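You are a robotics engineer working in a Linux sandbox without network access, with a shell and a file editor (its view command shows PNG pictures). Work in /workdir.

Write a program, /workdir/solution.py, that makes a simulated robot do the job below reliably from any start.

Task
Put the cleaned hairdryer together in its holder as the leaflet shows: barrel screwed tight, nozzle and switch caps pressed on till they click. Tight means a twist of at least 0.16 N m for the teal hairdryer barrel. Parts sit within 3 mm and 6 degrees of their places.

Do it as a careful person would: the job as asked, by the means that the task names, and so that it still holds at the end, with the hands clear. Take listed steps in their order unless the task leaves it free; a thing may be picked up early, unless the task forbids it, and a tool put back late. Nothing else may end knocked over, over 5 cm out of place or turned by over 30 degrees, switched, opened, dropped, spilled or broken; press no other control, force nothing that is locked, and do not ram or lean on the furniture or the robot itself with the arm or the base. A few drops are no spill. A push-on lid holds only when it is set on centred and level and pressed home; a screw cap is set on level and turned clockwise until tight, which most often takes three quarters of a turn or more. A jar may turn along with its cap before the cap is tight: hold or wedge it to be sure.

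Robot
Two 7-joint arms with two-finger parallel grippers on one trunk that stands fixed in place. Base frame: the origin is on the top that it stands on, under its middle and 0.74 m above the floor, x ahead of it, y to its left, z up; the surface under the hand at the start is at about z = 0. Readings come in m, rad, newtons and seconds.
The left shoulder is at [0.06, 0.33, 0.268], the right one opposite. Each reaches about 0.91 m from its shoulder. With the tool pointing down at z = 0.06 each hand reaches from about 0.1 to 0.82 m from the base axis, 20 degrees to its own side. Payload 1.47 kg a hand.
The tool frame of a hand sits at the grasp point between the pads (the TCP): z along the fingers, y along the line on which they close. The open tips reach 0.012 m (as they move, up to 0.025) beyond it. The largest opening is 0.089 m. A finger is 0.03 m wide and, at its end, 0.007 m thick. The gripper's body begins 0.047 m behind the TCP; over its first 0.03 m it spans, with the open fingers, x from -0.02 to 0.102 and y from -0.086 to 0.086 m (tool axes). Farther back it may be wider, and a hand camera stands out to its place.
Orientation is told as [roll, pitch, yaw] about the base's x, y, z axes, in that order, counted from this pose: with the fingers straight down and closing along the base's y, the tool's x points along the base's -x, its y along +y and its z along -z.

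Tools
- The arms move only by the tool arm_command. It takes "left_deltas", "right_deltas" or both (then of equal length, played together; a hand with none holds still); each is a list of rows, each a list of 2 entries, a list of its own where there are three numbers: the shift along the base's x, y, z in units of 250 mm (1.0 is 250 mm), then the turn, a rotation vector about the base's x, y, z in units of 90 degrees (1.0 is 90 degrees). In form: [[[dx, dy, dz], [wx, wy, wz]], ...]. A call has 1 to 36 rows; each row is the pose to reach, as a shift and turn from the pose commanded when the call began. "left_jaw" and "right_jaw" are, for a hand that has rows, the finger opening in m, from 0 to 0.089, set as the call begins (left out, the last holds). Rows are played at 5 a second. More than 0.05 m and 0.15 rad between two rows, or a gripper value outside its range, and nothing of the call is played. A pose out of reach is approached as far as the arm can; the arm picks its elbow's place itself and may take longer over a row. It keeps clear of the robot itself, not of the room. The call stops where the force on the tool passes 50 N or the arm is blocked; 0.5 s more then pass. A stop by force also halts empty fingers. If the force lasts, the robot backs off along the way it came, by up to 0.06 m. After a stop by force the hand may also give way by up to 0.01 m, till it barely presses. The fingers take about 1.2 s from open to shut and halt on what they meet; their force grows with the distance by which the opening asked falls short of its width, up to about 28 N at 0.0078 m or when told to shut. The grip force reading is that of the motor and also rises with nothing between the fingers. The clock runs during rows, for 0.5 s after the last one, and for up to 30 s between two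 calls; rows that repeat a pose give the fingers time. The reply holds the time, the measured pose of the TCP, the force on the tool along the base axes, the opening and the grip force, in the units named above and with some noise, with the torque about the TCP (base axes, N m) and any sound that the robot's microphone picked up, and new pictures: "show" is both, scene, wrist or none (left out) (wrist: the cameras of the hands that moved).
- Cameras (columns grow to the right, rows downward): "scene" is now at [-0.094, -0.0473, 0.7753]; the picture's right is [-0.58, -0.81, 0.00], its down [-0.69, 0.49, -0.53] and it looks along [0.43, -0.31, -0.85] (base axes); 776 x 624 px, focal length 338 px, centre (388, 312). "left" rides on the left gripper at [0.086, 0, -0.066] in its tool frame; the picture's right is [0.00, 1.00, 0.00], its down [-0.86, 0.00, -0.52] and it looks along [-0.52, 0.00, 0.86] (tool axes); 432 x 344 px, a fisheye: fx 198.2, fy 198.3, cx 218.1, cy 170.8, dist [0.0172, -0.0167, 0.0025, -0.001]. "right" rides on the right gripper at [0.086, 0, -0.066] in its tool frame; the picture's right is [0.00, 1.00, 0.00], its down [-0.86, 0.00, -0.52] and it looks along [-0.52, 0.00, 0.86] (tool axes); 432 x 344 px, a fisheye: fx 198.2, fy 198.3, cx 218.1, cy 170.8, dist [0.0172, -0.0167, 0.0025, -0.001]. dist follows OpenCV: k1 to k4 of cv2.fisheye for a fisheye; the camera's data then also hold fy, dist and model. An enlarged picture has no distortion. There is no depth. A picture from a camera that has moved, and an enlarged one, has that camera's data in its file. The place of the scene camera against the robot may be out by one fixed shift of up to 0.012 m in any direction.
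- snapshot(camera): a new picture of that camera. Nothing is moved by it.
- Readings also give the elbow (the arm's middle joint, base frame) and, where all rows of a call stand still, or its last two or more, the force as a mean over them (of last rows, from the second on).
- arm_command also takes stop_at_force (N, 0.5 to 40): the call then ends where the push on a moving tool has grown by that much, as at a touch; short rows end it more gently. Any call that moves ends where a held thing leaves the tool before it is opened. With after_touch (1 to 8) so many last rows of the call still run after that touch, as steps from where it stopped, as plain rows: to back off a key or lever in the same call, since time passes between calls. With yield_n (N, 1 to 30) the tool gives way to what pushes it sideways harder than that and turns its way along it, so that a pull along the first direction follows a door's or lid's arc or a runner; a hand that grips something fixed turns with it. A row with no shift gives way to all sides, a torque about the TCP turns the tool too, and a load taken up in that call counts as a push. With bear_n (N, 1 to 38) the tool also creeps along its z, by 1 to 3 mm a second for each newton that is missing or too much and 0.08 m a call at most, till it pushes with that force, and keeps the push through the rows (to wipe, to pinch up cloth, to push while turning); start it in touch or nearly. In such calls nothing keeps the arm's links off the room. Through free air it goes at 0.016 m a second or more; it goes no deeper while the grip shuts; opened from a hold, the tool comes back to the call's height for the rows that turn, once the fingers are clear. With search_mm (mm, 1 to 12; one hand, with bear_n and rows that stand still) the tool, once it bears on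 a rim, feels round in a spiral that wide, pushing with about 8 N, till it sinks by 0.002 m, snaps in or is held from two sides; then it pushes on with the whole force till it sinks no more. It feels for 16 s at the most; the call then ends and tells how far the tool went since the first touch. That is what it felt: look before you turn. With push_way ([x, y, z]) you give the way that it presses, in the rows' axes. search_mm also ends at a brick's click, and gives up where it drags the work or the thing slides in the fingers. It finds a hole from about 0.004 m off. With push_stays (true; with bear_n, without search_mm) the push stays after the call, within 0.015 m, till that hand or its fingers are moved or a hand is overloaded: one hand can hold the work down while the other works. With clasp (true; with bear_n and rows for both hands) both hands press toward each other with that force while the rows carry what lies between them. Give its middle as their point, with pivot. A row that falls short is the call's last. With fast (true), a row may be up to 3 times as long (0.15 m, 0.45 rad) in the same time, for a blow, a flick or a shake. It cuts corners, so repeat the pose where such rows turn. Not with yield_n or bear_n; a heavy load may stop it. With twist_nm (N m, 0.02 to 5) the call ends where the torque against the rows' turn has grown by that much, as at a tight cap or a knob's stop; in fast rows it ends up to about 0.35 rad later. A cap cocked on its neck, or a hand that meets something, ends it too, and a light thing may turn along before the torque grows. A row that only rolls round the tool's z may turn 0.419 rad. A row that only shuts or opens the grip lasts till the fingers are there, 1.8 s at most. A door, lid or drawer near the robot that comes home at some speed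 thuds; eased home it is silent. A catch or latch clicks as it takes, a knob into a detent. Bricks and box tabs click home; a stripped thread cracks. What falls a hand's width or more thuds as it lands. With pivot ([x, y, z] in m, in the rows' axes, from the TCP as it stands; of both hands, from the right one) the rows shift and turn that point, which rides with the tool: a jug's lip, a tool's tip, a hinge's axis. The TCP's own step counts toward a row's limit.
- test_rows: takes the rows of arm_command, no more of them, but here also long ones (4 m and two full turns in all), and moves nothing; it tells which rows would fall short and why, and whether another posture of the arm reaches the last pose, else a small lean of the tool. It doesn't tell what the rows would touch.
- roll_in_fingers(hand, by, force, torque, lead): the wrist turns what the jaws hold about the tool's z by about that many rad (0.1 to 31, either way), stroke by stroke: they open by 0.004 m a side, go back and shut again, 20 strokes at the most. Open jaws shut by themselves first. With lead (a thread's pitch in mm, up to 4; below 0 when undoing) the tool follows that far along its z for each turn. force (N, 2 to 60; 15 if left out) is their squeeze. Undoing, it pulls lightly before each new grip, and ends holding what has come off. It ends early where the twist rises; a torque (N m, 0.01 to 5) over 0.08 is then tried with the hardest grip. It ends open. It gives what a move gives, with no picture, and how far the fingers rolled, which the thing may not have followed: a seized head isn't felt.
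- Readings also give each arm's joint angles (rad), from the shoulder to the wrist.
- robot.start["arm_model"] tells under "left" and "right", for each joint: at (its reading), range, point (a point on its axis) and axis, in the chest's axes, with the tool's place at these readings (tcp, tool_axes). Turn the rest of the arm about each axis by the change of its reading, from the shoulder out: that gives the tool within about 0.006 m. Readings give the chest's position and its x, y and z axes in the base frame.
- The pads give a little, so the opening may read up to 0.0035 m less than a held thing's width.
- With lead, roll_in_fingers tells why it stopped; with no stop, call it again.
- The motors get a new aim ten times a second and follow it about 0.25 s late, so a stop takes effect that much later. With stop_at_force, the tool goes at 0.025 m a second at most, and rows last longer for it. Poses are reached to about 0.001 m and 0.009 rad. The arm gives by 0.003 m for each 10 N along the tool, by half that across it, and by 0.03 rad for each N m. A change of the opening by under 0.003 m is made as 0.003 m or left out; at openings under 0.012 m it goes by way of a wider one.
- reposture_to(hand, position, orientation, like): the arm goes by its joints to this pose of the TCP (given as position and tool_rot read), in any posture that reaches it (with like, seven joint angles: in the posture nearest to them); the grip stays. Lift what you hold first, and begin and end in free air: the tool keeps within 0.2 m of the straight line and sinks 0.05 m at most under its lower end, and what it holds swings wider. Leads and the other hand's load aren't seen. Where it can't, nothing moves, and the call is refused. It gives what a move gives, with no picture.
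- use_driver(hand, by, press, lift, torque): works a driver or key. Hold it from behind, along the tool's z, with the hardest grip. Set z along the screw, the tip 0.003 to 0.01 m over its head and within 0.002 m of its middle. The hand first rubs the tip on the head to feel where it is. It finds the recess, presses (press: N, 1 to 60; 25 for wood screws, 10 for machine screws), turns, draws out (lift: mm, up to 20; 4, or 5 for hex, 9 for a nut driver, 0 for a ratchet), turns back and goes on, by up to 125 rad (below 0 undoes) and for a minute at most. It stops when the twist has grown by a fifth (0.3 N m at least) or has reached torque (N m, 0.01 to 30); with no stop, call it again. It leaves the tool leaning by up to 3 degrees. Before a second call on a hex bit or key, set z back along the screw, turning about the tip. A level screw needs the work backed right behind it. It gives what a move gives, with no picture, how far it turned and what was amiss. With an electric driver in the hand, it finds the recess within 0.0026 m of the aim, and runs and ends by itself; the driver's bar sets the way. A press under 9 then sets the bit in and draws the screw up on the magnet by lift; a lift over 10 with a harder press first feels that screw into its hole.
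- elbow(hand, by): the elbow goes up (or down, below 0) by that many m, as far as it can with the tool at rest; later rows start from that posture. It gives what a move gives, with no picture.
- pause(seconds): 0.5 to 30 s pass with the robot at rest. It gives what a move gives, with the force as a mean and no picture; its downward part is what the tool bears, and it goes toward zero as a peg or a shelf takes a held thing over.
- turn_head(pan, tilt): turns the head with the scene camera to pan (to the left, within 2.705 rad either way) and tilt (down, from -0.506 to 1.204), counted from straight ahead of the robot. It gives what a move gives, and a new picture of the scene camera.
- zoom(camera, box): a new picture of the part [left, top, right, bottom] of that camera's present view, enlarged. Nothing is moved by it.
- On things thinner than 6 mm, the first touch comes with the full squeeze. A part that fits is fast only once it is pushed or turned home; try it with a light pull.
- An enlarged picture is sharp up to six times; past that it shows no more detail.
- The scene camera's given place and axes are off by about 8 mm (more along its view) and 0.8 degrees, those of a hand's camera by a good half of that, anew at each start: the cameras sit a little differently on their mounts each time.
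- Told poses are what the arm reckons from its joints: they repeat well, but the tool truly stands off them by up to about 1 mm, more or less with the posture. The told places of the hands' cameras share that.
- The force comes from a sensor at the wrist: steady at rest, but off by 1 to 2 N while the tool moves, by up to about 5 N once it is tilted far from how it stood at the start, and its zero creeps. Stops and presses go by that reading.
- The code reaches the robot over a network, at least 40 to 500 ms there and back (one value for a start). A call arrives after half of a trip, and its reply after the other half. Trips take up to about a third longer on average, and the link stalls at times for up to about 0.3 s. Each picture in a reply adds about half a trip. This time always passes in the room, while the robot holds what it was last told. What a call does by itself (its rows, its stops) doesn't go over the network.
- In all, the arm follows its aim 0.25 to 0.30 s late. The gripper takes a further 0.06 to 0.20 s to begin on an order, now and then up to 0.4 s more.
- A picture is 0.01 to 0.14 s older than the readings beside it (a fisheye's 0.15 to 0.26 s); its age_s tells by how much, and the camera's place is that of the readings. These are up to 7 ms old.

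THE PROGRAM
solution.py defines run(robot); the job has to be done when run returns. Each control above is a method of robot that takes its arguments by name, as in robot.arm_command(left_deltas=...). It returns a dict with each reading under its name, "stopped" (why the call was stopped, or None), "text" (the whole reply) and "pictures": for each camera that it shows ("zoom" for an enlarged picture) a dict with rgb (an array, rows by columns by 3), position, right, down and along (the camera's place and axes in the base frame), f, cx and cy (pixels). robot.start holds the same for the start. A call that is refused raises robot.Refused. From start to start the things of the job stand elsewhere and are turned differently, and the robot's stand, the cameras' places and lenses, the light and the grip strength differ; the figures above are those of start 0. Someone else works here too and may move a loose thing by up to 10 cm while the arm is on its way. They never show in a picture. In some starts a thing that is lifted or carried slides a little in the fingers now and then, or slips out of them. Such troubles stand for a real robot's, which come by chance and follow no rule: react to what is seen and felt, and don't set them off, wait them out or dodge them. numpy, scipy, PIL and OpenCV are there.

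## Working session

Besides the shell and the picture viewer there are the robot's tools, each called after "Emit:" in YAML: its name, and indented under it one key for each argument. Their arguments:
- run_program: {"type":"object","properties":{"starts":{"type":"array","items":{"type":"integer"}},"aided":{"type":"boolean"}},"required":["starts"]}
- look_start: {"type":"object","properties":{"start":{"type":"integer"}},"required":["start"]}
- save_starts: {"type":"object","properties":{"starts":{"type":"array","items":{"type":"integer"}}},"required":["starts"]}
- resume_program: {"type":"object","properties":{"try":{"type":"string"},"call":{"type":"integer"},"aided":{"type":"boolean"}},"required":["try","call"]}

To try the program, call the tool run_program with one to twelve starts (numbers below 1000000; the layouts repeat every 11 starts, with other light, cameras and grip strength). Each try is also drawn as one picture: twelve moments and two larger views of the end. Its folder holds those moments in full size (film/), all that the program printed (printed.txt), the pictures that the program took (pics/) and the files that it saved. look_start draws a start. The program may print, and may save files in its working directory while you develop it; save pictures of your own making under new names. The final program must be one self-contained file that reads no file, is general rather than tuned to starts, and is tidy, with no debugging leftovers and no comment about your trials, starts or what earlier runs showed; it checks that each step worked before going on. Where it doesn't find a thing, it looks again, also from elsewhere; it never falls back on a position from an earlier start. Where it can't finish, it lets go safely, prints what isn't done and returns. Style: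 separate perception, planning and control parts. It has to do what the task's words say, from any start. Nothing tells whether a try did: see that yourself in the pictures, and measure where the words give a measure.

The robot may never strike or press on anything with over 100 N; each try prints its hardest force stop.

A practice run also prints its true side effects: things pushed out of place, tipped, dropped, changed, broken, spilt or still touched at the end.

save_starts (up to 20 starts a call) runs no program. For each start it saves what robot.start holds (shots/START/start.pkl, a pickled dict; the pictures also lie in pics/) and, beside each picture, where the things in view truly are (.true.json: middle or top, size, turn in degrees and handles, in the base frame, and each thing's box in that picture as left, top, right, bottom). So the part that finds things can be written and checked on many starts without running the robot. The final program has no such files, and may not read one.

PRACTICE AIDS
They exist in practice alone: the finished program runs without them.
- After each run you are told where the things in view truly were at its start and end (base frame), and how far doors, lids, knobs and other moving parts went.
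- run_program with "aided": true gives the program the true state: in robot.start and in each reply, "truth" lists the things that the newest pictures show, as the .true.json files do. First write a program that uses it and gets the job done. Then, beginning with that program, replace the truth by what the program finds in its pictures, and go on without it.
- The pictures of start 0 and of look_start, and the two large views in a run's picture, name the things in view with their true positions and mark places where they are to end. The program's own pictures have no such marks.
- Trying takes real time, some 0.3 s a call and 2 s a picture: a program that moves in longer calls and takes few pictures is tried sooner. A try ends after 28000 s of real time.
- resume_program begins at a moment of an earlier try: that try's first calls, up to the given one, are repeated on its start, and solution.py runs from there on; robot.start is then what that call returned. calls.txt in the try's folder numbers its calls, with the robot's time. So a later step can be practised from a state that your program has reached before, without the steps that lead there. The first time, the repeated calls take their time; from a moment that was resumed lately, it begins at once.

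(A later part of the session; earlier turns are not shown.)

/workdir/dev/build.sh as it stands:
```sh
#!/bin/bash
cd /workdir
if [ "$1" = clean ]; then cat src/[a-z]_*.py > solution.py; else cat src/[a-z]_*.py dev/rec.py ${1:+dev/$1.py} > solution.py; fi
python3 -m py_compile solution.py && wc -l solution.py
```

```bash
cd /workdir; cat src/h_hand.py src/i_job.py
```

```text
class Hand:
    """Picks parts up and puts them down or in, and checks by sight and feel that this worked."""

    def __init__(self, arm, scout):
        self.arm, self.scout, self.scene = arm, scout, scout.scene
        self.move = None  # the move whose part is in the hand
        self.sight = None  # where the last picture showed that part in the tool's frame

    @property
    def load(self):
        return Body(self.move.load.shape, self.arm.tool @ self.move.load.pose)

    def pick(self, move):
        arm, scout, body = self.arm, self.scout, self.scene.loose[move.load.shape]
        arm.jaws(move.grip.opening)
        arm.travel(move.fetch[1])
        scout.check_surroundings(body)
        arm.go([move.fetch[2]], 25)
        views = [scout.check_place(body)]
        tool = body.pose @ inverse(move.load.pose)
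        arm.go([backed(tool)])
        try:
            views += self.grasp(body, move.grip, tool)
        except Setback:
            arm.jaws(move.grip.opening)
            arm.go([backed(tool)], 12)
            raise
        self.move = move
        del self.scene.loose[body.shape]
        align([on_table(body, 2)], views, self.scene.bodies(), reach=2)
        held = inverse(arm.tool) @ body.pose
        move.load.pose = moved(held, (0, -apply(held, move.grip.point)[1], 0))
        self.sight = inverse(arm.tool) @ fit_in_hand(self.load, views[-1], self.scene.bodies())[1]

    def grasp(self, body, grip, tool):
        """Puts the fingers round a part and shuts them; gives views of it from before and after they shut."""
        arm, name = self.arm, body.shape.name
        if arm.feel(backed(tool, 5), force=5, step=5) or arm.feel(tool, force=5, step=2.5):
            raise Setback(f"the fingers met something on their way to the {name}")
        before = self.scout.check_place(body)
        arm.jaws(0)
        if not -4 < arm.opening - grip.width < 2:
            self.scout.lose(body.shape, body.middle)
            raise Setback(f"the fingers closed to {arm.opening:.0f} mm, not on the {name}")
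        return [before, arm.close_view(body)]

    def nudge(self, body, nudge):
        """Shifts a part with the shut fingers."""
        arm = self.arm
        arm.jaws(0)
        arm.travel(nudge.fetch[1])
        self.scout.check_surroundings(body)
        arm.go([nudge.fetch[2]], 25)
        self.scout.lose(body.shape, body.middle + nudge.stroke)
        if arm.feel(moved(nudge.fetch[3], UP * -6 * nudge.on_top), force=3, step=2.5) == nudge.on_top:
            manner = dict(bear_n=4, push_way=DOWN) if nudge.on_top else dict(stop_at_force=6)
            arm.follow(straight(arm.tool, moved(arm.tool, nudge.stroke), 2), **manner)
        arm.go([at_height(arm.tool, nudge.fetch[2][2, 3])], 10)

    def check_load(self):
        """Looks whether the part has slid in the fingers, and takes that into account; tells whether it is seen."""
        arm, load = self.arm, self.move.load
        expected = Body(load.shape, arm.tool @ self.sight)
        share, pose = find_in_hand(expected, arm.close_view(expected), self.scene.bodies())
        shifted = np.linalg.norm(apply(pose, load.shape.middle) - expected.middle)
        tipped = np.linalg.norm(turn_between(expected.pose, pose)) / DEG
        if share > 0.35 and (shifted > 1.5 or tipped > 2.5):
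            print(f"The {load.shape.name} has slid by {shifted:.1f} mm and {tipped:.0f} degrees in the fingers.")
            sight = inverse(arm.tool) @ pose
            load.pose, self.sight = sight @ inverse(self.sight) @ load.pose, sight
        return share > 0.35

    def keeps_hold(self):
        """Whether the part is still between the fingers; if not, notes where it was lost."""
        self.arm.jaws(0)
        if not self.arm.holds:
            self.scout.lose(self.load.shape, self.load.middle)
            self.move = None
        return self.arm.holds

    def carry(self):
        """Lifts the part and carries it to a little over its goal."""
        tool, way = self.arm.tool, self.move.carry
        self.arm.go(straight(tool, at_height(tool, way[0][2, 3]), 12) + way[1:], 25)

    def release(self):
        """Lets go of the part and draws back; gives the part as it was left."""
        body = self.load
        self.arm.jaws(self.move.grip.opening)
        self.move = None
        self.arm.go([moved(self.arm.tool, UP * 25)], 6)
        return body

    def set_down(self):
        """Sets the part on the table, and gives it as it was left. If it can't rest like that, it counts as lost."""
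        goal, tool = self.move.goal, self.move.tool
        if not self.arm.feel(moved(tool, UP * 10), force=4, step=5):
            self.arm.feel(moved(tool, UP * -15), force=4, step=2)
        body = self.release()
        self.scout.lose(body.shape, body.middle)
        steady = any(abs(tilt_of(goal) / DEG - tilt) < 3 for tilt, _ in body.shape.rests)
        if steady and abs(body.place[2] - goal[2, 3]) < 6:
            self.scene.loose[body.shape] = Body(body.shape, moved(goal, (body.place - place_of(goal)) * (1, 1, 0)))
        return body

    def put_in(self, step):
        """Lowers the part till it rests on what is under it, or else lifts it again; tells whether it went in."""
        arm, near, tool = self.arm, self.arm.tool, self.move.tool
        arm.settle(moved(tool, UP * (step.entry - step.seat + 4)))
        arm.feel(moved(tool, UP * -4), force=6, step=2.5)
        gap, last_gap = self.load.place[2] - step.seat - step.touch, np.inf
        while 2.5 < gap < last_gap - 1.5:
            print(f"The {step.part.name} has caught {gap:.1f} mm too high.")
            arm.follow([arm.tool] * 5, bear_n=8, search_mm=3, push_way=DOWN)
            arm.ease()
            gap, last_gap = self.load.place[2] - step.seat - step.touch, gap
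        if gap > 2.5 or self.astray(step):
            arm.go([at_height(arm.tool, near[2, 3])], 8)
            return False
        return True

    def astray(self, step):
        """Whether the part has gone beside its seat, or past it."""
        return apart(self.load.place, place_of(self.move.goal)) > 5 or self.load.place[2] < step.seat - 5

    def centre(self, axis):
        """Shifts the part within its play toward an upright axis."""
        height = self.load.place[2] + 0.5
        for _ in range(3):
            way = np.append(axis[:2], height) - self.load.place
            if np.hypot(*way[:2]) < 0.7 or self.arm.feel(moved(self.arm.tool, way), force=3, step=0.6):
                break

    def press_home(self, step):
        """Presses harder and harder till the part clicks."""
        arm = self.arm
        for force in (10, 16, 22, 28, 33, 38, 40):
            if "snap" in arm.heard or self.astray(step):
                break
            if force <= 38:
                arm.follow([arm.tool] * 6, bear_n=force, push_way=DOWN)
            else:
                arm.feel(moved(arm.tool, UP * -30), force, step=1.0)
        arm.ease()
        if "snap" not in arm.heard:
            raise Setback(f"the {step.part.name} did not click")
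        print(f"The {step.part.name} has clicked home.")

    def screw_tight(self, step):
        """Turns the barrel clockwise, stroke by stroke, and then little by little till it is tight."""
        arm, axis = self.arm, shift(*place_of(self.move.goal))

        def turned(angles):
            return [axis @ turn(0, 0, -angle) @ inverse(axis) @ arm.tool for angle in angles] or [arm.tool]

        for _ in range(8):
            stroke = np.arange(0.145, min(MOST_TWIST - arm.wrist_turn, 5.3), 0.145)
            snug = arm.follow(turned(stroke), bear_n=4, twist_nm=0.1)
            barrel = at_height(axis, self.load.place[2])
            arm.jaws(self.move.grip.opening)
            arm.follow(turned(-np.arange(0.13, arm.wrist_turn + MOST_TWIST, 0.13)))
            arm.go([tool_pose((*axis[:2, 3], arm.tool[2, 3]), heading_of(arm.tool))])
            zero = arm.reading("ft_torque")[2]
            arm.jaws(0)
            self.move.load.pose = inverse(arm.tool) @ barrel
            for _ in range(25 if snug else 0):
                arm.follow(turned([0.04, 0.04]))
                twist = arm.reading("ft_torque")[2] - zero
                if twist >= TIGHT:
                    print(f"The barrel is tight at {twist:.2f} N m.")
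                    return
        if self.load.place[2] < step.seat + step.touch - 2:
            self.release()
            raise Failure("the barrel does not get tight")
        raise Setback("the barrel's thread does not take")


# ======================================================================================================================
# The job
# ======================================================================================================================

MOST_MOVES = 14  # of one part, those that only bring it within better reach included


class Job:
    """Goes through the leaflet's steps, each till its part is seen to be in place."""

    def __init__(self, robot):
        self.arm, self.idle_arm, self.scene = Arm(robot, "right"), Arm(robot, "left"), Scene()
        self.scout = Scout(self.arm, self.scene)
        self.hand, self.kinematics = Hand(self.arm, self.scout), Kinematics(robot.start)
        self.tried = {step: [] for step in STEPS}  # the tool's poses in the grasps made so far

    @property
    def steps_left(self):
        return [step for step in STEPS if step.part not in self.scene.fixed]

    def planner(self, step):
        return Planner(self.scene, step, self.kinematics, self.arm.reaches)

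    def run(self):
        self.clear_idle_arm()
        self.scout.find_all()
        moves = Counter()
        while self.steps_left:
            step = self.steps_left[0]
            moves[step] += 1
            if moves[step] > MOST_MOVES:
                raise Failure(f"the {step.part.name} did not get into its place in {MOST_MOVES} moves")
            try:
                self.advance(step)
            except Setback as setback:
                print(f"Setback: {setback}.")

    def clear_idle_arm(self):
        arm = self.idle_arm
        azimuth, twist, _ = ring_place(arm.tool, arm.base)
        arm.go(swing((azimuth, twist, 280), (70 * DEG, twist, 280), height=max(320, arm.tool[2, 3]), base=arm.base))

    def advance(self, step):
        """Makes one move with the step's part: into its place, or to where it can be taken better."""
        self.free_hand(step)
        if step.part not in self.scene.loose:
            self.scout.locate(step)
        if step.part in self.scene.fixed:
            print(f"The {step.part.name} has fallen into its place.")
            return
        self.arm.ascend()
        planner = self.planner(step)
        move = planner.next_move(self.tried[step])
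        if move is None:
            self.make_room(planner)
            return
        self.tried[step].append(move.fetch[-1])
        self.hand.pick(move)
        self.hand.carry()
        if move.seats:
            self.fit(step, planner)
        else:
            self.check_load(planner)
            self.hand.set_down()

    def make_room(self, planner):
        body, nudge = self.scene.loose[planner.step.part], planner.nudge()
        if nudge is None:
            self.scout.lose(body.shape, body.middle)
            raise Setback(f"the {body.shape.name} can't be got at where it is")
        print(f"The fingers can't get round the {body.shape.name}, so they shift it first.")
        self.hand.nudge(body, nudge)

    def check_load(self, planner):
        if not (self.hand.check_load() and planner.allows(self.hand.move)):
            raise Setback(f"the {planner.step.part.name} no longer sits well in the fingers")

    def fit(self, step, planner):
        """Puts in the part that the hand holds over its seat, fastens it, and looks at it."""
        hand, self.arm.heard = self.hand, ""
        for _ in range(3):
            self.check_load(planner)
            if hand.put_in(step):
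                break
        else:
            raise Setback(f"the {step.part.name} does not go in")
        if step.fastening == "snap":
            hand.press_home(step)
        elif step.fastening == "screw":
            hand.screw_tight(step)
        else:
            hand.centre(axis_of(step, self.scene))
        self.scout.inspect(step, hand.release())
        print(f"The {step.part.name} is in its place.")

    def free_hand(self, step):
        """Sets down what a setback has left in the hand."""
        hand = self.hand
        if hand.move and hand.keeps_hold():
            self.arm.go([moved(self.arm.tool, UP * 25)], 8)
            hand.check_load()
            if not self.planner(step).way_out(hand.move, self.arm.tool):
                raise Failure(f"there is no room to set the {step.part.name} down")
            hand.carry()
            self.scout.lose(step.part, hand.set_down().middle)

    def withdraw(self):
        """Leaves the hand empty and clear of the work."""
        try:
            for step in self.steps_left[:1]:
                self.free_hand(step)
        except (Failure, Setback):
            if self.hand.move and self.hand.keeps_hold():
                self.arm.feel(at_height(self.arm.tool, 20), force=4, step=5)
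                self.hand.release()
        self.arm.travel(station(-90 * DEG))


def run(robot):
    job = Job(robot)
    for stage in (job.run, job.withdraw):
        try:
            stage()
        except (Failure, Setback, robot.Refused) as trouble:
            print(f"Stopped: {trouble}.")
    missing = ", ".join(step.part.name for step in job.steps_left)
    print(f"Not done: {missing}." if missing else "The hairdryer is put together.")
```

```bash
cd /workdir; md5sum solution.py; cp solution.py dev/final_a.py
```

```text
7b0cef8a2c8b72f738270a721e8e7847  solution.py
```

Emit:
run_program:
  starts: [102,103,104,105,106,107]

```text
start 102: the program ran to its end; ended at 930 s after 499 calls; force stops 0; side effects: none; picture: runs/033_start102/film.png
truly, at the start (base frame, m): teal hairdryer housing middle [0.217, -0.373, 0.027], turned -88.0 degrees; white lint filter middle [0.252, -0.11, 0.011], turned -8.0 degrees; hairdryer fan motor middle [0.42, -0.255, 0.033], turned 130.0 degrees; copper heater coil middle [0.331, -0.216, 0.034], turned 13.0 degrees; beige mica sleeve middle [0.39, -0.631, 0.046], turned -179.0 degrees; steel front grille middle [0.429, -0.338, 0.008], turned -158.0 degrees; teal hairdryer barrel middle [0.246, -0.638, 0.028], turned -145.0 degrees; black hairdryer nozzle middle [0.079, -0.449, 0.031], turned -129.0 degrees; red switch cap middle [0.157, -0.224, 0.007], turned -13.0 degrees; blue switch cap middle [0.271, -0.2, 0.007], turned 26.0 degrees; pink gift box left lid wing middle [0.421, 0.071, 0.002], turned to 0.0 degrees (shut 90.0, open 0.0); pink gift box lid flap middle [0.315, -0.027, 0.002], turned to 0.0 degrees (shut 90.0, open 0.0); desk bell middle [0.7, 0.0, 0.428], turned 90.0 degrees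; desk bell button middle [0.7, 0.0, 0.463], slid to -0.0 (shut 0.0, open 0.006); pink gift box lid middle [0.315, 0.074, 0.002], turned to 0.0 degrees (shut 90.0, open 0.0); leaflet middle [0.584, -0.311, 0.133], turned -91.0 degrees
truly, at the end (base frame, m): teal hairdryer housing middle [0.336, -0.402, 0.039], turned -90.0 degrees; white lint filter middle [0.337, -0.341, 0.026], turned -52.0 degrees; hairdryer fan motor middle [0.336, -0.341, 0.053], turned 131.0 degrees; copper heater coil middle [0.336, -0.341, 0.106], turned -29.0 degrees; beige mica sleeve middle [0.336, -0.341, 0.095], turned -134.0 degrees; steel front grille middle [0.336, -0.341, 0.162], turned -163.0 degrees; teal hairdryer barrel middle [0.336, -0.341, 0.109], turned -49.0 degrees; black hairdryer nozzle middle [0.336, -0.341, 0.177], turned -88.0 degrees; red switch cap middle [0.336, -0.403, 0.05], turned -90.0 degrees; blue switch cap middle [0.336, -0.439, 0.05], turned -19.0 degrees; pink gift box inner wall middle [0.315, 0.458, 0.002], turned to -0.0 degrees (shut 90.0, open 0.0); pink gift box wall top middle [0.315, 0.431, 0.002], turned to -0.0 degrees (shut 90.0, open 0.0); pink gift box front wall middle [0.315, 0.403, 0.002], turned to -0.0 degrees (shut 90.0, open 0.0); pink gift box right side middle [0.199, 0.292, 0.002], turned to 0.0 degrees (shut 90.0, open 0.0)
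truly, parts that move: pink gift box left lid wing turns from 90 (shut) to 0 (open) degrees: 0 at the start, 0 to 0 on the way, 0 at the end; pink gift box lid flap turns from 90 (shut) to 0 (open) degrees: 0 at the start, 0 to 0 on the way, 0 at the end; desk bell button slides from 0 (shut) to 6 (open) mm: -0 at the start, -0 to -0 on the way, -0 at the end; pink gift box lid turns from 90 (shut) to 0 (open) degrees: 0 at the start, 0 to 0 on the way, 0 at the end; pink gift box right front ear turns from 90 (shut) to 0 (open) degrees: -0 at the start, -0 to -0 on the way, -0 at the end; pink gift box inner wall turns from 90 (shut) to 0 (open) degrees: -0 at the start, -0 to -0 on the way, -0 at the end; pink gift box wall top turns from 90 (shut) to 0 (open) degrees: -0 at the start, -0 to -0 on the way, -0 at the end; pink gift box front wall turns from 90 (shut) to 0 (open) degrees: -0 at the start, -0 to -0 on the way, -0 at the end
The housing is in its place.
The filter is in its place.
The motor is in its place.
The coil is in its place.
The sleeve is in its place.
The barrel is tight at 0.27 N m.
The barrel is in its place.
Setback: the part has slipped out of the fingers.
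The grille is in its place.
The nozzle has slid by 4.3 mm and 11 degrees in the fingers.
The nozzle has clicked home.
The nozzle is in its place.
The red cap has clicked home.
The red cap is in its place.
The blue cap has clicked home.
The blue cap is in its place.
The hairdryer is put together.

start 103: the program ran to its end; ended at 850 s after 424 calls; force stops 0; side effects: none; picture: runs/033_start103/film.png
truly, at the start (base frame, m): teal hairdryer housing middle [0.143, -0.129, 0.027], turned 65.0 degrees; white lint filter middle [0.207, -0.344, 0.011], turned 46.0 degrees; hairdryer fan motor middle [0.301, -0.159, 0.033], turned -18.0 degrees; copper heater coil middle [0.414, -0.052, 0.034], turned -32.0 degrees; beige mica sleeve middle [0.436, -0.597, 0.046], turned 105.0 degrees; steel front grille middle [0.204, -0.427, 0.008], turned -172.0 degrees; teal hairdryer barrel middle [0.445, -0.214, 0.029], turned 78.0 degrees; black hairdryer nozzle middle [0.346, -0.535, 0.031], turned -60.0 degrees; red switch cap middle [0.356, -0.038, 0.007], turned -63.0 degrees; blue switch cap middle [0.405, -0.155, 0.007], turned 178.0 degrees; pink gift box left lid wing middle [0.421, 0.121, 0.002], turned to 0.0 degrees (shut 90.0, open 0.0); pink gift box lid flap middle [0.315, 0.023, 0.002], turned to 0.0 degrees (shut 90.0, open 0.0); leaflet middle [0.592, -0.32, 0.133], turned -90.0 degrees; empty tissue box middle [0.71, -0.3, 0.441], turned 94.0 degrees; pink gift box lid middle [0.315, 0.124, 0.002], turned to 0.0 degrees (shut 90.0, open 0.0); pink gift box left back ear middle [0.431, 0.231, 0.002], turned to 0.0 degrees (shut 90.0, open 0.0)
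truly, at the end (base frame, m): teal hairdryer housing middle [0.336, -0.352, 0.039], turned -90.0 degrees; white lint filter middle [0.336, -0.29, 0.026], turned 122.0 degrees; hairdryer fan motor middle [0.336, -0.29, 0.053], turned -32.0 degrees; copper heater coil middle [0.335, -0.29, 0.106], turned 31.0 degrees; beige mica sleeve middle [0.335, -0.291, 0.095], turned 151.0 degrees; teal hairdryer barrel middle [0.336, -0.291, 0.109], turned 85.0 degrees; black hairdryer nozzle middle [0.335, -0.291, 0.177], turned -88.0 degrees; red switch cap middle [0.336, -0.353, 0.05], turned -48.0 degrees; blue switch cap middle [0.336, -0.389, 0.05], turned 58.0 degrees; pink gift box inner wall middle [0.315, 0.508, 0.002], turned to -0.0 degrees (shut 90.0, open 0.0); pink gift box wall top middle [0.315, 0.481, 0.002], turned to -0.0 degrees (shut 90.0, open 0.0); pink gift box front wall middle [0.315, 0.453, 0.002], turned to -0.0 degrees (shut 90.0, open 0.0); pink gift box right side middle [0.199, 0.342, 0.002], turned to 0.0 degrees (shut 90.0, open 0.0); pink gift box middle [0.315, 0.342, 0.002], turned -180.0 degrees; pink gift box left front ear middle [0.431, 0.454, 0.002], turned to -0.0 degrees (shut 90.0, open 0.0)
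truly, parts that move: pink gift box left lid wing turns from 90 (shut) to 0 (open) degrees: 0 at the start, 0 to 0 on the way, 0 at the end; pink gift box lid flap turns from 90 (shut) to 0 (open) degrees: 0 at the start, 0 to 0 on the way, 0 at the end; pink gift box lid turns from 90 (shut) to 0 (open) degrees: 0 at the start, 0 to 0 on the way, 0 at the end; pink gift box left back ear turns from 90 (shut) to 0 (open) degrees: 0 at the start, 0 to 0 on the way, 0 at the end; pink gift box inner wall turns from 90 (shut) to 0 (open) degrees: -0 at the start, -0 to -0 on the way, -0 at the end; pink gift box wall top turns from 90 (shut) to 0 (open) degrees: -0 at the start, -0 to -0 on the way, -0 at the end; pink gift box front wall turns from 90 (shut) to 0 (open) degrees: -0 at the start, -0 to -0 on the way, -0 at the end; pink gift box right side turns from 90 (shut) to 0 (open) degrees: 0 at the start, 0 to 0 on the way, 0 at the end
The housing is in its place.
The filter is in its place.
The motor is in its place.
The coil is in its place.
The sleeve is in its place.
The barrel is tight at 0.27 N m.
The barrel is in its place.
The grille is in its place.
The nozzle has clicked home.
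The nozzle is in its place.
The red cap has clicked home.
The red cap is in its place.
The blue cap has clicked home.
The blue cap is in its place.
The hairdryer is put together.

start 104: the program ran to its end; ended at 2080 s after 1082 calls; force stops 4, the hardest at 53 N; side effects: none; picture: runs/033_start104/film.png
truly, at the start (base frame, m): teal hairdryer housing middle [0.193, -0.263, 0.027], turned 87.0 degrees; white lint filter middle [0.489, -0.045, 0.011], turned -92.0 degrees; hairdryer fan motor middle [0.296, -0.153, 0.033], turned 97.0 degrees; copper heater coil middle [0.232, -0.091, 0.034], turned -90.0 degrees; beige mica sleeve middle [0.429, -0.39, 0.046], turned -73.0 degrees; steel front grille middle [0.433, -0.315, 0.008], turned -33.0 degrees; teal hairdryer barrel middle [0.344, -0.574, 0.028], turned -179.0 degrees; black hairdryer nozzle middle [0.537, -0.601, 0.031], turned -36.0 degrees; red switch cap middle [0.367, -0.138, 0.007], turned 13.0 degrees; blue switch cap middle [0.189, -0.434, 0.007], turned 91.0 degrees; desk bell middle [0.7, 0.05, 0.428], turned 90.0 degrees; pink gift box left lid wing middle [0.421, 0.121, 0.002], turned to 0.0 degrees (shut 90.0, open 0.0); pink gift box lid flap middle [0.315, 0.023, 0.002], turned to 0.0 degrees (shut 90.0, open 0.0); pink gift box lid middle [0.315, 0.124, 0.002], turned to 0.0 degrees (shut 90.0, open 0.0); pink gift box left back ear middle [0.431, 0.231, 0.002], turned to 0.0 degrees (shut 90.0, open 0.0); leaflet middle [0.592, -0.32, 0.133], turned -90.0 degrees
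truly, at the end (base frame, m): teal hairdryer housing middle [0.335, -0.352, 0.039], turned -91.0 degrees; white lint filter middle [0.336, -0.291, 0.026], turned -82.0 degrees; hairdryer fan motor middle [0.336, -0.291, 0.053], turned 78.0 degrees; copper heater coil middle [0.336, -0.291, 0.106], turned -95.0 degrees; beige mica sleeve middle [0.335, -0.29, 0.095], turned -62.0 degrees; steel front grille middle [0.336, -0.292, 0.162], turned -22.0 degrees; teal hairdryer barrel middle [0.336, -0.291, 0.109], turned 0.0 degrees; black hairdryer nozzle middle [0.336, -0.291, 0.177], turned 85.0 degrees; red switch cap middle [0.335, -0.353, 0.05], turned -128.0 degrees; blue switch cap middle [0.335, -0.389, 0.05], turned -9.0 degrees; pink gift box inner wall middle [0.315, 0.508, 0.002], turned to -0.0 degrees (shut 90.0, open 0.0); pink gift box wall top middle [0.315, 0.481, 0.002], turned to -0.0 degrees (shut 90.0, open 0.0); pink gift box front wall middle [0.315, 0.453, 0.002], turned to -0.0 degrees (shut 90.0, open 0.0); pink gift box right side middle [0.199, 0.342, 0.002], turned to 0.0 degrees (shut 90.0, open 0.0); pink gift box middle [0.315, 0.342, 0.002], turned 180.0 degrees; pink gift box left front ear middle [0.431, 0.454, 0.002], turned to -0.0 degrees (shut 90.0, open 0.0)
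truly, parts that move: pink gift box left lid wing turns from 90 (shut) to 0 (open) degrees: 0 at the start, 0 to 0 on the way, 0 at the end; pink gift box lid flap turns from 90 (shut) to 0 (open) degrees: 0 at the start, 0 to 0 on the way, 0 at the end; pink gift box lid turns from 90 (shut) to 0 (open) degrees: 0 at the start, 0 to 0 on the way, 0 at the end; pink gift box left back ear turns from 90 (shut) to 0 (open) degrees: 0 at the start, 0 to 0 on the way, 0 at the end; pink gift box inner wall turns from 90 (shut) to 0 (open) degrees: -0 at the start, -0 to -0 on the way, -0 at the end; pink gift box wall top turns from 90 (shut) to 0 (open) degrees: -0 at the start, -0 to -0 on the way, -0 at the end; pink gift box front wall turns from 90 (shut) to 0 (open) degrees: -0 at the start, -0 to -0 on the way, -0 at the end; pink gift box right side turns from 90 (shut) to 0 (open) degrees: 0 at the start, 0 to 0 on the way, 0 at the end
The housing has slid by 2.6 mm and 3 degrees in the fingers.
The housing has slid by 12.5 mm and 4 degrees in the fingers.
The housing has caught 21.5 mm too high.
The housing has caught 12.0 mm too high.
The housing has caught 6.1 mm too high.
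The housing is in its place.
The filter is in its place.
The motor is in its place.
Setback: the coil is not where it was.
The coil is in its place.
The sleeve is in its place.
The barrel is tight at 0.29 N m.
The barrel is in its place.
The grille is in its place.
The nozzle has clicked home.
The nozzle is in its place.
The red cap has caught 5.2 mm too high.
The red cap has clicked home.
The red cap is in its place.
The blue cap has caught 5.1 mm too high.
The blue cap has caught 5.3 mm too high.
Setback: the blue cap did not click.
The blue cap has slid by 4.1 mm and 17 degrees in the fingers.
Setback: the part has slipped out of the fingers.
The blue cap has slid by 5.4 mm and 18 degrees in the fingers.
Setback: the part has slipped out of the fingers.
The blue cap has caught 5.1 mm too high.
The blue cap has slid by 1.6 mm and 4 degrees in the fingers.
The blue cap has caught 4.2 mm too high.
The blue cap has slid by 0.7 mm and 3 degrees in the fingers.
The blue cap has caught 4.7 mm too high.
Setback: the blue cap did not click.
The blue cap has caught 5.4 mm too high.
Setback: the blue cap did not click.
The blue cap has slid by 8.4 mm and 16 degrees in the fingers.
The blue cap has caught 5.8 mm too high.
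Setback: the blue cap did not click.
The blue cap has slid by 3.2 mm and 1 degrees in the fingers.
The blue cap has caught 4.9 mm too high.
The blue cap has caught 5.0 mm too high.
The blue cap has caught 4.8 mm too high.
Setback: the blue cap does not go in.
The blue cap has caught 7.0 mm too high.
Setback: the blue cap did not click.
The blue cap has slid by 4.1 mm and 17 degrees in the fingers.
The blue cap has slid by 10.2 mm and 17 degrees in the fingers.
The blue cap has clicked home.
Stopped: the blue cap is fastened, but is not seen in its place.
Not done: blue cap.

start 105: the program ran to its end; ended at 1040 s after 439 calls; force stops 0; side effects: none; picture: runs/033_start105/film.png
truly, at the start (base frame, m): teal hairdryer housing middle [0.183, -0.494, 0.027], turned -121.0 degrees; white lint filter middle [0.424, -0.205, 0.011], turned 93.0 degrees; hairdryer fan motor middle [0.364, -0.277, 0.033], turned 99.0 degrees; copper heater coil middle [0.132, -0.175, 0.034], turned 47.0 degrees; beige mica sleeve middle [0.438, -0.705, 0.046], turned -28.0 degrees; steel front grille middle [0.447, -0.382, 0.008], turned 92.0 degrees; teal hairdryer barrel middle [0.417, -0.581, 0.028], turned 96.0 degrees; black hairdryer nozzle middle [0.36, -0.7, 0.031], turned -179.0 degrees; red switch cap middle [0.436, -0.105, 0.007], turned 135.0 degrees; blue switch cap middle [0.513, -0.169, 0.007], turned -166.0 degrees; pink gift box left lid wing middle [0.421, 0.021, 0.002], turned to 0.0 degrees (shut 90.0, open 0.0); desk bell middle [0.7, -0.05, 0.428], turned 90.0 degrees; pink gift box lid flap middle [0.315, -0.077, 0.002], turned to 0.0 degrees (shut 90.0, open 0.0); pink gift box lid middle [0.315, 0.024, 0.002], turned to 0.0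 degrees (shut 90.0, open 0.0); pink gift box left back ear middle [0.431, 0.131, 0.002], turned to 0.0 degrees (shut 90.0, open 0.0); desk bell button middle [0.7, -0.05, 0.463], slid to -0.0 (shut 0.0, open 0.006)
truly, at the end (base frame, m): teal hairdryer housing middle [0.335, -0.453, 0.039], turned -90.0 degrees; white lint filter middle [0.336, -0.393, 0.026], turned 49.0 degrees; hairdryer fan motor middle [0.336, -0.392, 0.053], turned 70.0 degrees; steel front grille middle [0.335, -0.392, 0.162], turned 108.0 degrees; teal hairdryer barrel middle [0.335, -0.392, 0.109], turned -24.0 degrees; black hairdryer nozzle middle [0.335, -0.392, 0.178], turned -90.0 degrees; red switch cap middle [0.335, -0.454, 0.05], turned -30.0 degrees; blue switch cap middle [0.336, -0.49, 0.05], turned 30.0 degrees; pink gift box right front ear middle [0.199, 0.354, 0.002], turned to -0.0 degrees (shut 90.0, open 0.0); pink gift box inner wall middle [0.315, 0.408, 0.002], turned to -0.0 degrees (shut 90.0, open 0.0); pink gift box wall top middle [0.315, 0.381, 0.002], turned to -0.0 degrees (shut 90.0, open 0.0); pink gift box front wall middle [0.315, 0.353, 0.002], turned to -0.0 degrees (shut 90.0, open 0.0)
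truly, parts that move: pink gift box left lid wing turns from 90 (shut) to 0 (open) degrees: 0 at the start, 0 to 0 on the way, 0 at the end; pink gift box lid flap turns from 90 (shut) to 0 (open) degrees: 0 at the start, 0 to 0 on the way, 0 at the end; pink gift box lid turns from 90 (shut) to 0 (open) degrees: 0 at the start, 0 to 0 on the way, 0 at the end; pink gift box left back ear turns from 90 (shut) to 0 (open) degrees: 0 at the start, 0 to 0 on the way, 0 at the end; desk bell button slides from 0 (shut) to 6 (open) mm: -0 at the start, -0 to -0 on the way, -0 at the end; pink gift box right front ear turns from 90 (shut) to 0 (open) degrees: -0 at the start, -0 to -0 on the way, -0 at the end; pink gift box inner wall turns from 90 (shut) to 0 (open) degrees: -0 at the start, -0 to -0 on the way, -0 at the end; pink gift box wall top turns from 90 (shut) to 0 (open) degrees: -0 at the start, -0 to -0 on the way, -0 at the end
The housing has caught 16.6 mm too high.
The housing is in its place.
The filter is in its place.
The motor is in its place.
The coil is in its place.
The sleeve is in its place.
Setback: the barrel has shifted.
The barrel has caught 3.1 mm too high.
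The barrel is tight at 0.28 N m.
The barrel is in its place.
The grille is in its place.
The nozzle has clicked home.
The nozzle is in its place.
The red cap has clicked home.
The red cap is in its place.
The blue cap has clicked home.
The blue cap is in its place.
The hairdryer is put together.

start 106: the program ran to its end; ended at 732 s after 403 calls; force stops 0; side effects: none; picture: runs/033_start106/film.png
truly, at the start (base frame, m): teal hairdryer housing middle [0.173, -0.171, 0.027], turned -169.0 degrees; white lint filter middle [0.409, -0.142, 0.011], turned -59.0 degrees; hairdryer fan motor middle [0.207, -0.28, 0.033], turned 138.0 degrees; copper heater coil middle [0.319, -0.176, 0.034], turned -39.0 degrees; beige mica sleeve middle [0.336, -0.554, 0.046], turned 162.0 degrees; steel front grille middle [0.433, -0.306, 0.008], turned -29.0 degrees; teal hairdryer barrel middle [0.203, -0.567, 0.028], turned 91.0 degrees; black hairdryer nozzle middle [0.242, -0.477, 0.031], turned 95.0 degrees; red switch cap middle [0.424, -0.217, 0.007], turned 106.0 degrees; blue switch cap middle [0.403, -0.037, 0.007], turned -102.0 degrees; pink gift box lid flap middle [0.315, 0.023, 0.002], turned to 0.0 degrees (shut 90.0, open 0.0); pink gift box left lid wing middle [0.421, 0.121, 0.002], turned to 0.0 degrees (shut 90.0, open 0.0); leaflet middle [0.587, -0.29, 0.133], turned -91.0 degrees; pink gift box lid middle [0.315, 0.124, 0.002], turned to 0.0 degrees (shut 90.0, open 0.0); desk bell middle [0.7, 0.05, 0.428], turned 90.0 degrees; desk bell button middle [0.7, 0.05, 0.463], slid to -0.0 (shut 0.0, open 0.006)
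truly, at the end (base frame, m): teal hairdryer housing middle [0.335, -0.351, 0.039], turned -90.0 degrees; white lint filter middle [0.335, -0.291, 0.026], turned -88.0 degrees; hairdryer fan motor middle [0.335, -0.29, 0.053], turned 139.0 degrees; copper heater coil middle [0.335, -0.29, 0.106], turned -30.0 degrees; beige mica sleeve middle [0.335, -0.29, 0.095], turned -138.0 degrees; steel front grille middle [0.336, -0.289, 0.162], turned -59.0 degrees; teal hairdryer barrel middle [0.335, -0.29, 0.109], turned 161.0 degrees; black hairdryer nozzle middle [0.335, -0.29, 0.177], turned -90.0 degrees; red switch cap middle [0.335, -0.352, 0.05], turned -28.0 degrees; blue switch cap middle [0.335, -0.388, 0.05], turned 107.0 degrees; pink gift box right front ear middle [0.199, 0.454, 0.002], turned to -0.0 degrees (shut 90.0, open 0.0); pink gift box inner wall middle [0.315, 0.508, 0.002], turned to -0.0 degrees (shut 90.0, open 0.0); pink gift box wall top middle [0.315, 0.481, 0.002], turned to -0.0 degrees (shut 90.0, open 0.0); pink gift box front wall middle [0.315, 0.453, 0.002], turned to -0.0 degrees (shut 90.0, open 0.0); pink gift box right side middle [0.199, 0.342, 0.002], turned to 0.0 degrees (shut 90.0, open 0.0); pink gift box middle [0.315, 0.342, 0.002], turned -180.0 degrees
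truly, parts that move: pink gift box lid flap turns from 90 (shut) to 0 (open) degrees: 0 at the start, 0 to 0 on the way, 0 at the end; pink gift box left lid wing turns from 90 (shut) to 0 (open) degrees: 0 at the start, 0 to 0 on the way, 0 at the end; pink gift box lid turns from 90 (shut) to 0 (open) degrees: 0 at the start, 0 to 0 on the way, 0 at the end; desk bell button slides from 0 (shut) to 6 (open) mm: -0 at the start, -0 to -0 on the way, -0 at the end; pink gift box right front ear turns from 90 (shut) to 0 (open) degrees: -0 at the start, -0 to -0 on the way, -0 at the end; pink gift box inner wall turns from 90 (shut) to 0 (open) degrees: -0 at the start, -0 to -0 on the way, -0 at the end; pink gift box wall top turns from 90 (shut) to 0 (open) degrees: -0 at the start, -0 to -0 on the way, -0 at the end; pink gift box front wall turns from 90 (shut) to 0 (open) degrees: -0 at the start, -0 to -0 on the way, -0 at the end
The housing is in its place.
The filter is in its place.
The motor is in its place.
The coil is in its place.
The sleeve is in its place.
The barrel has slid by 1.7 mm and 0 degrees in the fingers.
The barrel is tight at 0.28 N m.
The barrel is in its place.
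The grille is in its place.
The nozzle has clicked home.
The nozzle is in its place.
The red cap has clicked home.
The red cap is in its place.
The blue cap has clicked home.
The blue cap is in its place.
The hairdryer is put together.

start 107: the program ran to its end; ended at 908 s after 490 calls; force stops 0; side effects: none; picture: runs/033_start107/film.png
truly, at the start (base frame, m): teal hairdryer housing middle [0.365, -0.074, 0.027], turned 169.0 degrees; white lint filter middle [0.432, -0.288, 0.011], turned -9.0 degrees; hairdryer fan motor middle [0.219, -0.043, 0.033], turned -88.0 degrees; copper heater coil middle [0.45, 0.046, 0.034], turned -176.0 degrees; beige mica sleeve middle [0.326, -0.46, 0.046], turned -130.0 degrees; steel front grille middle [0.43, -0.188, 0.008], turned -10.0 degrees; teal hairdryer barrel middle [0.35, -0.546, 0.028], turned 82.0 degrees; black hairdryer nozzle middle [0.175, -0.523, 0.031], turned 136.0 degrees; red switch cap middle [0.198, -0.201, 0.007], turned -117.0 degrees; blue switch cap middle [0.138, -0.243, 0.007], turned 86.0 degrees; pink gift box lid flap middle [0.315, 0.073, 0.002], turned to 0.0 degrees (shut 90.0, open 0.0); desk bell middle [0.7, 0.1, 0.428], turned 90.0 degrees; leaflet middle [0.591, -0.274, 0.133], turned -91.0 degrees; snake plant middle [0.7, -0.62, 0.575], turned 90.0 degrees; empty tissue box middle [0.71, -0.25, 0.441], turned 94.0 degrees; pink gift box left lid wing middle [0.421, 0.171, 0.002], turned to 0.0 degrees (shut 90.0, open 0.0)
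truly, at the end (base frame, m): teal hairdryer housing middle [0.336, -0.301, 0.039], turned -90.0 degrees; white lint filter middle [0.336, -0.24, 0.026], turned -40.0 degrees; hairdryer fan motor middle [0.337, -0.24, 0.053], turned -111.0 degrees; copper heater coil middle [0.337, -0.241, 0.106], turned 150.0 degrees; beige mica sleeve middle [0.336, -0.24, 0.095], turned -27.0 degrees; steel front grille middle [0.337, -0.241, 0.162], turned -9.0 degrees; teal hairdryer barrel middle [0.336, -0.24, 0.109], turned 156.0 degrees; black hairdryer nozzle middle [0.336, -0.24, 0.177], turned -89.0 degrees; red switch cap middle [0.336, -0.302, 0.05], turned 172.0 degrees; blue switch cap middle [0.336, -0.338, 0.05], turned 42.0 degrees; pink gift box right front ear middle [0.199, 0.504, 0.002], turned to -0.0 degrees (shut 90.0, open 0.0); pink gift box inner wall middle [0.315, 0.558, 0.002], turned to -0.0 degrees (shut 90.0, open 0.0); pink gift box wall top middle [0.315, 0.531, 0.002], turned to -0.0 degrees (shut 90.0, open 0.0); pink gift box front wall middle [0.315, 0.503, 0.002], turned to -0.0 degrees (shut 90.0, open 0.0); pink gift box right side middle [0.199, 0.392, 0.002], turned to 0.0 degrees (shut 90.0, open 0.0); pink gift box middle [0.315, 0.392, 0.002], turned -180.0 degrees
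truly, parts that move: pink gift box lid flap turns from 90 (shut) to 0 (open) degrees: 0 at the start, 0 to 0 on the way, 0 at the end; pink gift box left lid wing turns from 90 (shut) to 0 (open) degrees: 0 at the start, 0 to 0 on the way, 0 at the end; pink gift box right front ear turns from 90 (shut) to 0 (open) degrees: -0 at the start, -0 to -0 on the way, -0 at the end; pink gift box inner wall turns from 90 (shut) to 0 (open) degrees: -0 at the start, -0 to -0 on the way, -0 at the end; pink gift box wall top turns from 90 (shut) to 0 (open) degrees: -0 at the start, -0 to -0 on the way, -0 at the end; pink gift box front wall turns from 90 (shut) to 0 (open) degrees: -0 at the start, -0 to -0 on the way, -0 at the end; pink gift box right side turns from 90 (shut) to 0 (open) degrees: 0 at the start, 0 to 0 on the way, 0 at the end; pink gift box right lid wing turns from 90 (shut) to 0 (open) degrees: 0 at the start, 0 to 0 on the way, 0 at the end
The housing is in its place.
The filter is in its place.
Setback: the part has slipped out of the fingers.
The motor is in its place.
The coil is in its place.
The sleeve is in its place.
The barrel is tight at 0.28 N m.
The barrel is in its place.
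The grille is in its place.
The nozzle has clicked home.
The nozzle is in its place.
The red cap has clicked home.
The red cap is in its place.
The blue cap has clicked home.
The blue cap is in its place.
The hairdryer is put together.
```

```bash
cd /workdir; ls runs/033_start104 runs/033_start104/film; ls runs/033_start104/pics | wc -l; sed -n 1,5p runs/033_start104/calls.txt | cut -c1-300; grep -n -i "stop\|force" runs/033_start104/calls.txt | wc -l
```

```text
runs/033_start104:
calls.txt
film
film.png
pics
printed.txt
solution.py

runs/033_start104/film:
00_0s.png
01_49s.png
02_133s.png
03_219s.png
04_320s.png
05_502s.png
06_711s.png
07_1042s.png
08_1220s.png
09_1506s.png
10_1759s.png
11_2080s.png
640
1 6.1 s arm_command
2 8.3 s arm_command
3 11.9 s arm_command
4 12.2 s zoom
5 14.5 s arm_command
0
```

View /workdir/runs/033_start104/film.png

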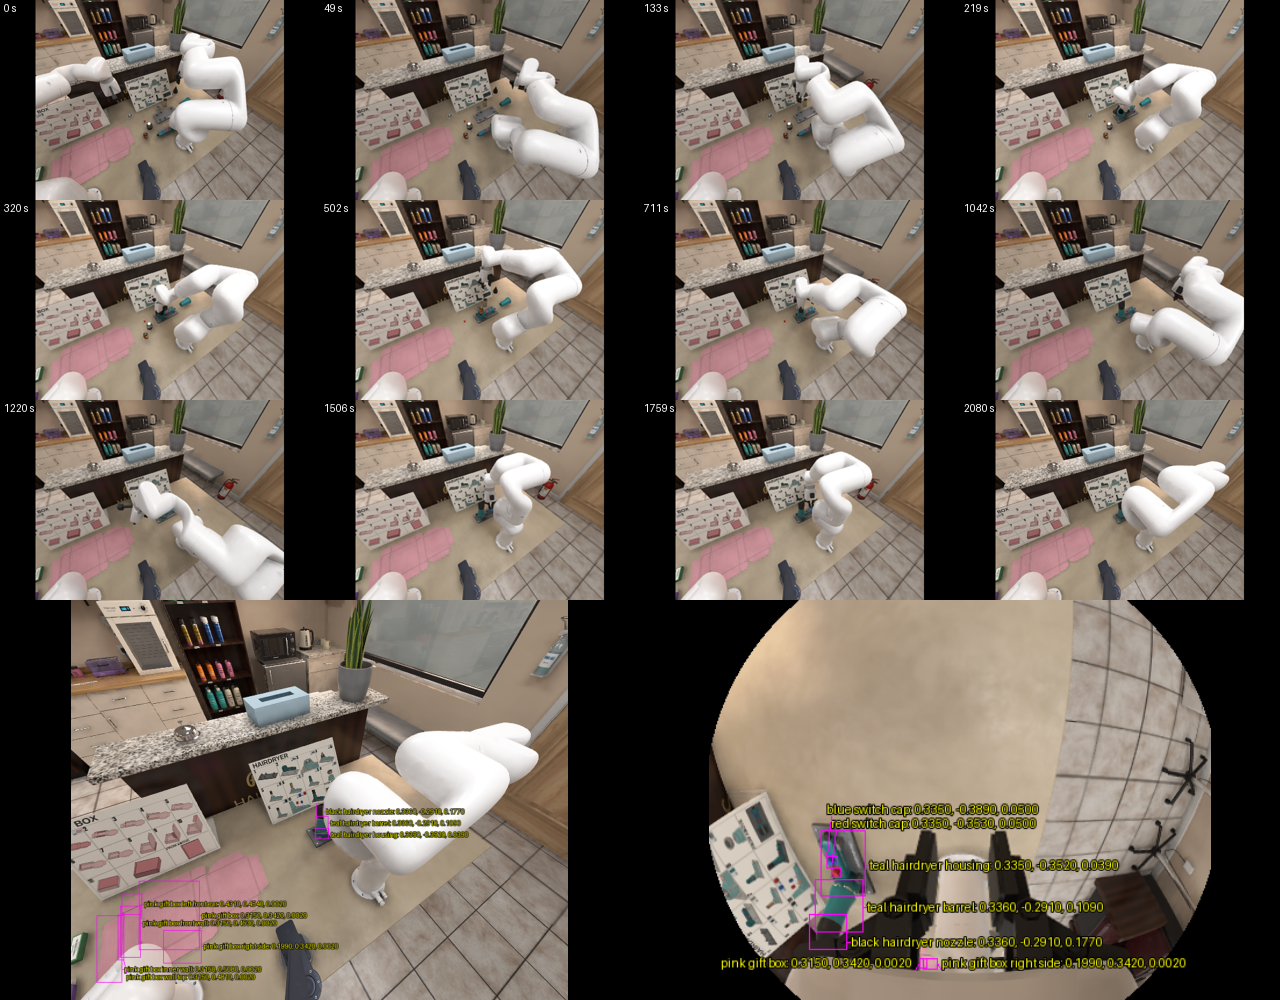

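```bash
cd /workdir; dev/build.sh; cat dev/rec.py; cat dev/sm.py; cat dev/tr.py; cat dev/sh.py
```

```text
2182 solution.py


# ---- dev recorder
import pickle as _pickle, time as _time, traceback as _tb
np.set_printoptions(precision=2,suppress=True,linewidth=200)
_Q=[0]; _LOG=[]; _N=[0]; _print=print
def _note(*a): _LOG.append('%d '%_N[0]+' '.join(str(x) for x in a))
def print(*a):
    _note('##',*a)
    if 'injected' in a[0]: return
    if not str(a[0]).startswith('The') or 'shift it' in a[0] or 'fallen' in a[0] or 'slid' in a[0] or 'caught' in a[0] or 'together' in a[0]: _print(*a)
class _Rec:
    def __init__(s,robot): s._r=robot; s.start=robot.start; s.Refused=robot.Refused; s.log=[('start',{},robot.start)]
    def __getattr__(s,n):
        f=getattr(s._r,n)
        def call(**k):
            try: r=f(**k)
            except s.Refused as e:
                s.log.append((n,k,str(e))); _N[0]+=1; _note('REFUSED',e); raise
            s.log.append((n,k,r)); _N[0]+=1
            if 'right_joint angles' in r: _Q[0]=r['right_joint angles']
            if n=='test_rows' and 'every row' not in r['text']: _note('test:',r['text'][:300].replace('\n',' | '))
            if n=='reposture_to': _note('REPOSTURE',k,r['right_joint angles'],r['stopped'])
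            if n=='arm_command':
                x=[l for l in r['text'].split('\n') if not l.startswith(('left','right','chest','head ','time'))]
                o={a:b for a,b in k.items() if 'deltas' not in a}
                if x or o: _note('  cmd',o,np.array(r['right_position'])*1000,'F',r['right_contact_force'],'T',r['right_ft_torque'],'w',r['right_grip_width'],'q7',r['right_joint angles'][6],x)
            return r
        return call
def _wrap(owner,name,say):
    f=owner[name] if isinstance(owner,dict) else getattr(owner,name)
    def g(*a,**k):
        r=f(*a,**k); say(r,*a,**k); return r
    if isinstance(owner,dict): owner[name]=g
    else: setattr(owner,name,g)
def _p(T): return '%s h%.0f l%.0f tw%.0f'%(place_of(T).round(),heading_of(T)/DEG,lean_of(T)/DEG,ring_place(T)[1]/DEG)
_wrap(Scene,'lay_over',lambda r,s,f,v: (len(v)<5 or r[0]>0.55) and _note('laid',f.body.shape.name,len(v),f.body.middle,'tilt %.0f'%(tilt_of(f.body.pose)/DEG),'share %.2f c %.2f'%r))
_wrap(Scene,'find',lambda r,s,p,*a,**k: _note('FIND',p.name,'%.2f'%r,p in s.loose))
_wrap(Scene,'gone',lambda r,s,v,*a: _note('overview',[(b.shape.name,round(certainty(b,[v],s.bodies(but=b.shape)),2)) for b in s.loose.values() if v.frames(v.project(b.middle),20)]))
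_wrap(Scene,'calibrate',lambda r,s,b,v,**k: _note('mount',place_of(v[0].mount.error),turn_between(np.eye(4),v[0].mount.error)*1000))
_wrap(globals(),'is_seated',lambda r,st,b,sc: _note('seated',st.part.name,r,b.place-axis_of(st,sc),'tilt %.1f'%(tilt_of(b.pose)/DEG)))
_wrap(Planner,'next_move',lambda m,s,*a: _note('PLAN',s.step.part.name,m and (_p(m.fetch[-1]),'->',_p(m.tool),m.seats),np.array(_Q[0])))
_wrap(Planner,'nudge',lambda m,s: _note('NUDGE',s.step.part.name,m and (_p(m.fetch[-1]),m.stroke.round(),m.on_top)))
_wrap(Scene,'find_perched',lambda r,s,p,*a,**k: _note('PERCHED',p.name,p in s.loose and (s.loose[p].middle.round(1),round(tilt_of(s.loose[p].pose)/DEG))))
_wrap(globals(),'find_in_hand',lambda r,b,v,*a,**k: _note('in hand',b.shape.name,'share %.2f'%r[0],'change',(apply(r[1],b.shape.middle)-b.middle)@v.hand.pose[:3,:3],turn_between(b.pose,r[1])@v.hand.pose[:3,:3]/DEG))
_run=run
def run(robot):
    R=_Rec(robot); t=_time.process_time()
    try: _run(R)
    except Exception:
        _note(_tb.format_exc()); _print(_tb.format_exc()[-600:])
    finally:
        if type(robot).__name__!='Replay': _pickle.dump([(n,a,{**r,'pictures':{k:{**p,'rgb':None} for k,p in (r.get('pictures') or {}).items()}} if isinstance(r,dict) else r) for n,a,r in R.log],open('rec.pkl','wb'))
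        open('dev.txt','w').write('\n'.join(_LOG)+'\n'); _print('cpu %.0f s, calls %d'%(_time.process_time()-t,len(R.log)-1))
# sm.py RUN [from] [to]: log summary; per call and part only the best 'laid' line
import sys,re,glob
d=glob.glob(f'/workdir/runs/{sys.argv[1]}*')[0]; a=int(sys.argv[2]) if len(sys.argv)>2 else 0; b=int(sys.argv[3]) if len(sys.argv)>3 else 1e9
best=None; last=None
def flush():
    global best
    if best: out(best[1]); best=None
def out(l):
    global last
    l=re.sub(r'(\.\d)\d+(?=[ \]])',r'\1',l) if 'share' not in l else re.sub(r'\[([^\]]*)\]',lambda m:'['+' '.join('%.0f'%float(x) for x in m.group(1).split())+']',l)
    l=re.sub(r'\s+',' ',l).replace('array','')[:150]
    if l!=last: print(l)
    last=l
for l in open(d+'/dev.txt'):
    m=re.match(r'(\d+) +(\S+)',l)
    if not m or not a<=int(m.group(1))<=b: continue
    k=m.group(2)
    if k=='laid':
        s,c=re.search(r'share (\S+) c (\S+)',l).groups(); v=float(s)+0.3*min(float(c),0.7) if c!='nan' else 0
        if best and best[2]!=m.group(1): flush()
        if not best or v>best[0]: best=(v,l,m.group(1))
    elif k in('FIND','PERCHED'):
        if best and (k=='FIND' or 'False' not in l): best=(best[0],best[1].strip()+' '+k[0]+('-' if 'False' in l else '+'),best[2]); flush()
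        else: best=None
    elif k in('##','PLAN','LOCATED','INJECT','NUDGE','seated','in','REFUSED'): flush(); out(l)
flush()
import pickle,sys,glob,numpy as np
L=pickle.load(open(glob.glob(f'/workdir/runs/{sys.argv[1]}*')[0]+'/rec.pkl','rb')); last=None; key=sys.argv[2]
for i,(n,a,r) in enumerate(L):
    if not isinstance(r,dict): continue
    if 'right_position' in r: p=(np.array(r['right_position'])*1000).round(1); tm=r['time']
    if int(sys.argv[3])<=i<=int(sys.argv[4]) and r.get('pictures'):
        for t in r.get('truth') or []:
            if key in t['name'] and t!=last: last=t; print(i,tm,p,(np.array(t['centre'])*1000).round(),'yaw',t['yaw'],'tilt',t['tilt'],t['foot_top_z'])
# sh.py RUN name size idx... : crops round the true place of a thing -> pics/v.png
from c1 import *
run,name,size=sys.argv[1],sys.argv[2],float(sys.argv[3]); L,V,T=load(run,mount_of(run)); ims=[]
for i in map(int,sys.argv[4:]):
    v=V[i]; t=[t for t in v.truth or [] if name in t['name']]
    if not t: print('no',i); continue
    c=np.array(t[0]['centre'])*1000; u=v.project(c); n=int(size/v.grain(c)); im=cv2.getRectSubPix(v.rgb,(n,n),(float(u[0]),float(u[1]))); im=cv2.resize(im,(300,300),interpolation=cv2.INTER_CUBIC)
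    cv2.putText(im,'%d t%d'%(i,t[0]['tilt']),(3,14),0,0.5,(255,0,0),1); ims.append(im)
while len(ims)%4: ims.append(ims[0]*0)
cv2.imwrite('/workdir/pics/%s.png'%os.environ.get('O','v'),np.vstack([np.hstack(ims[r:r+4]) for r in range(0,len(ims),4)])[...,::-1])
```

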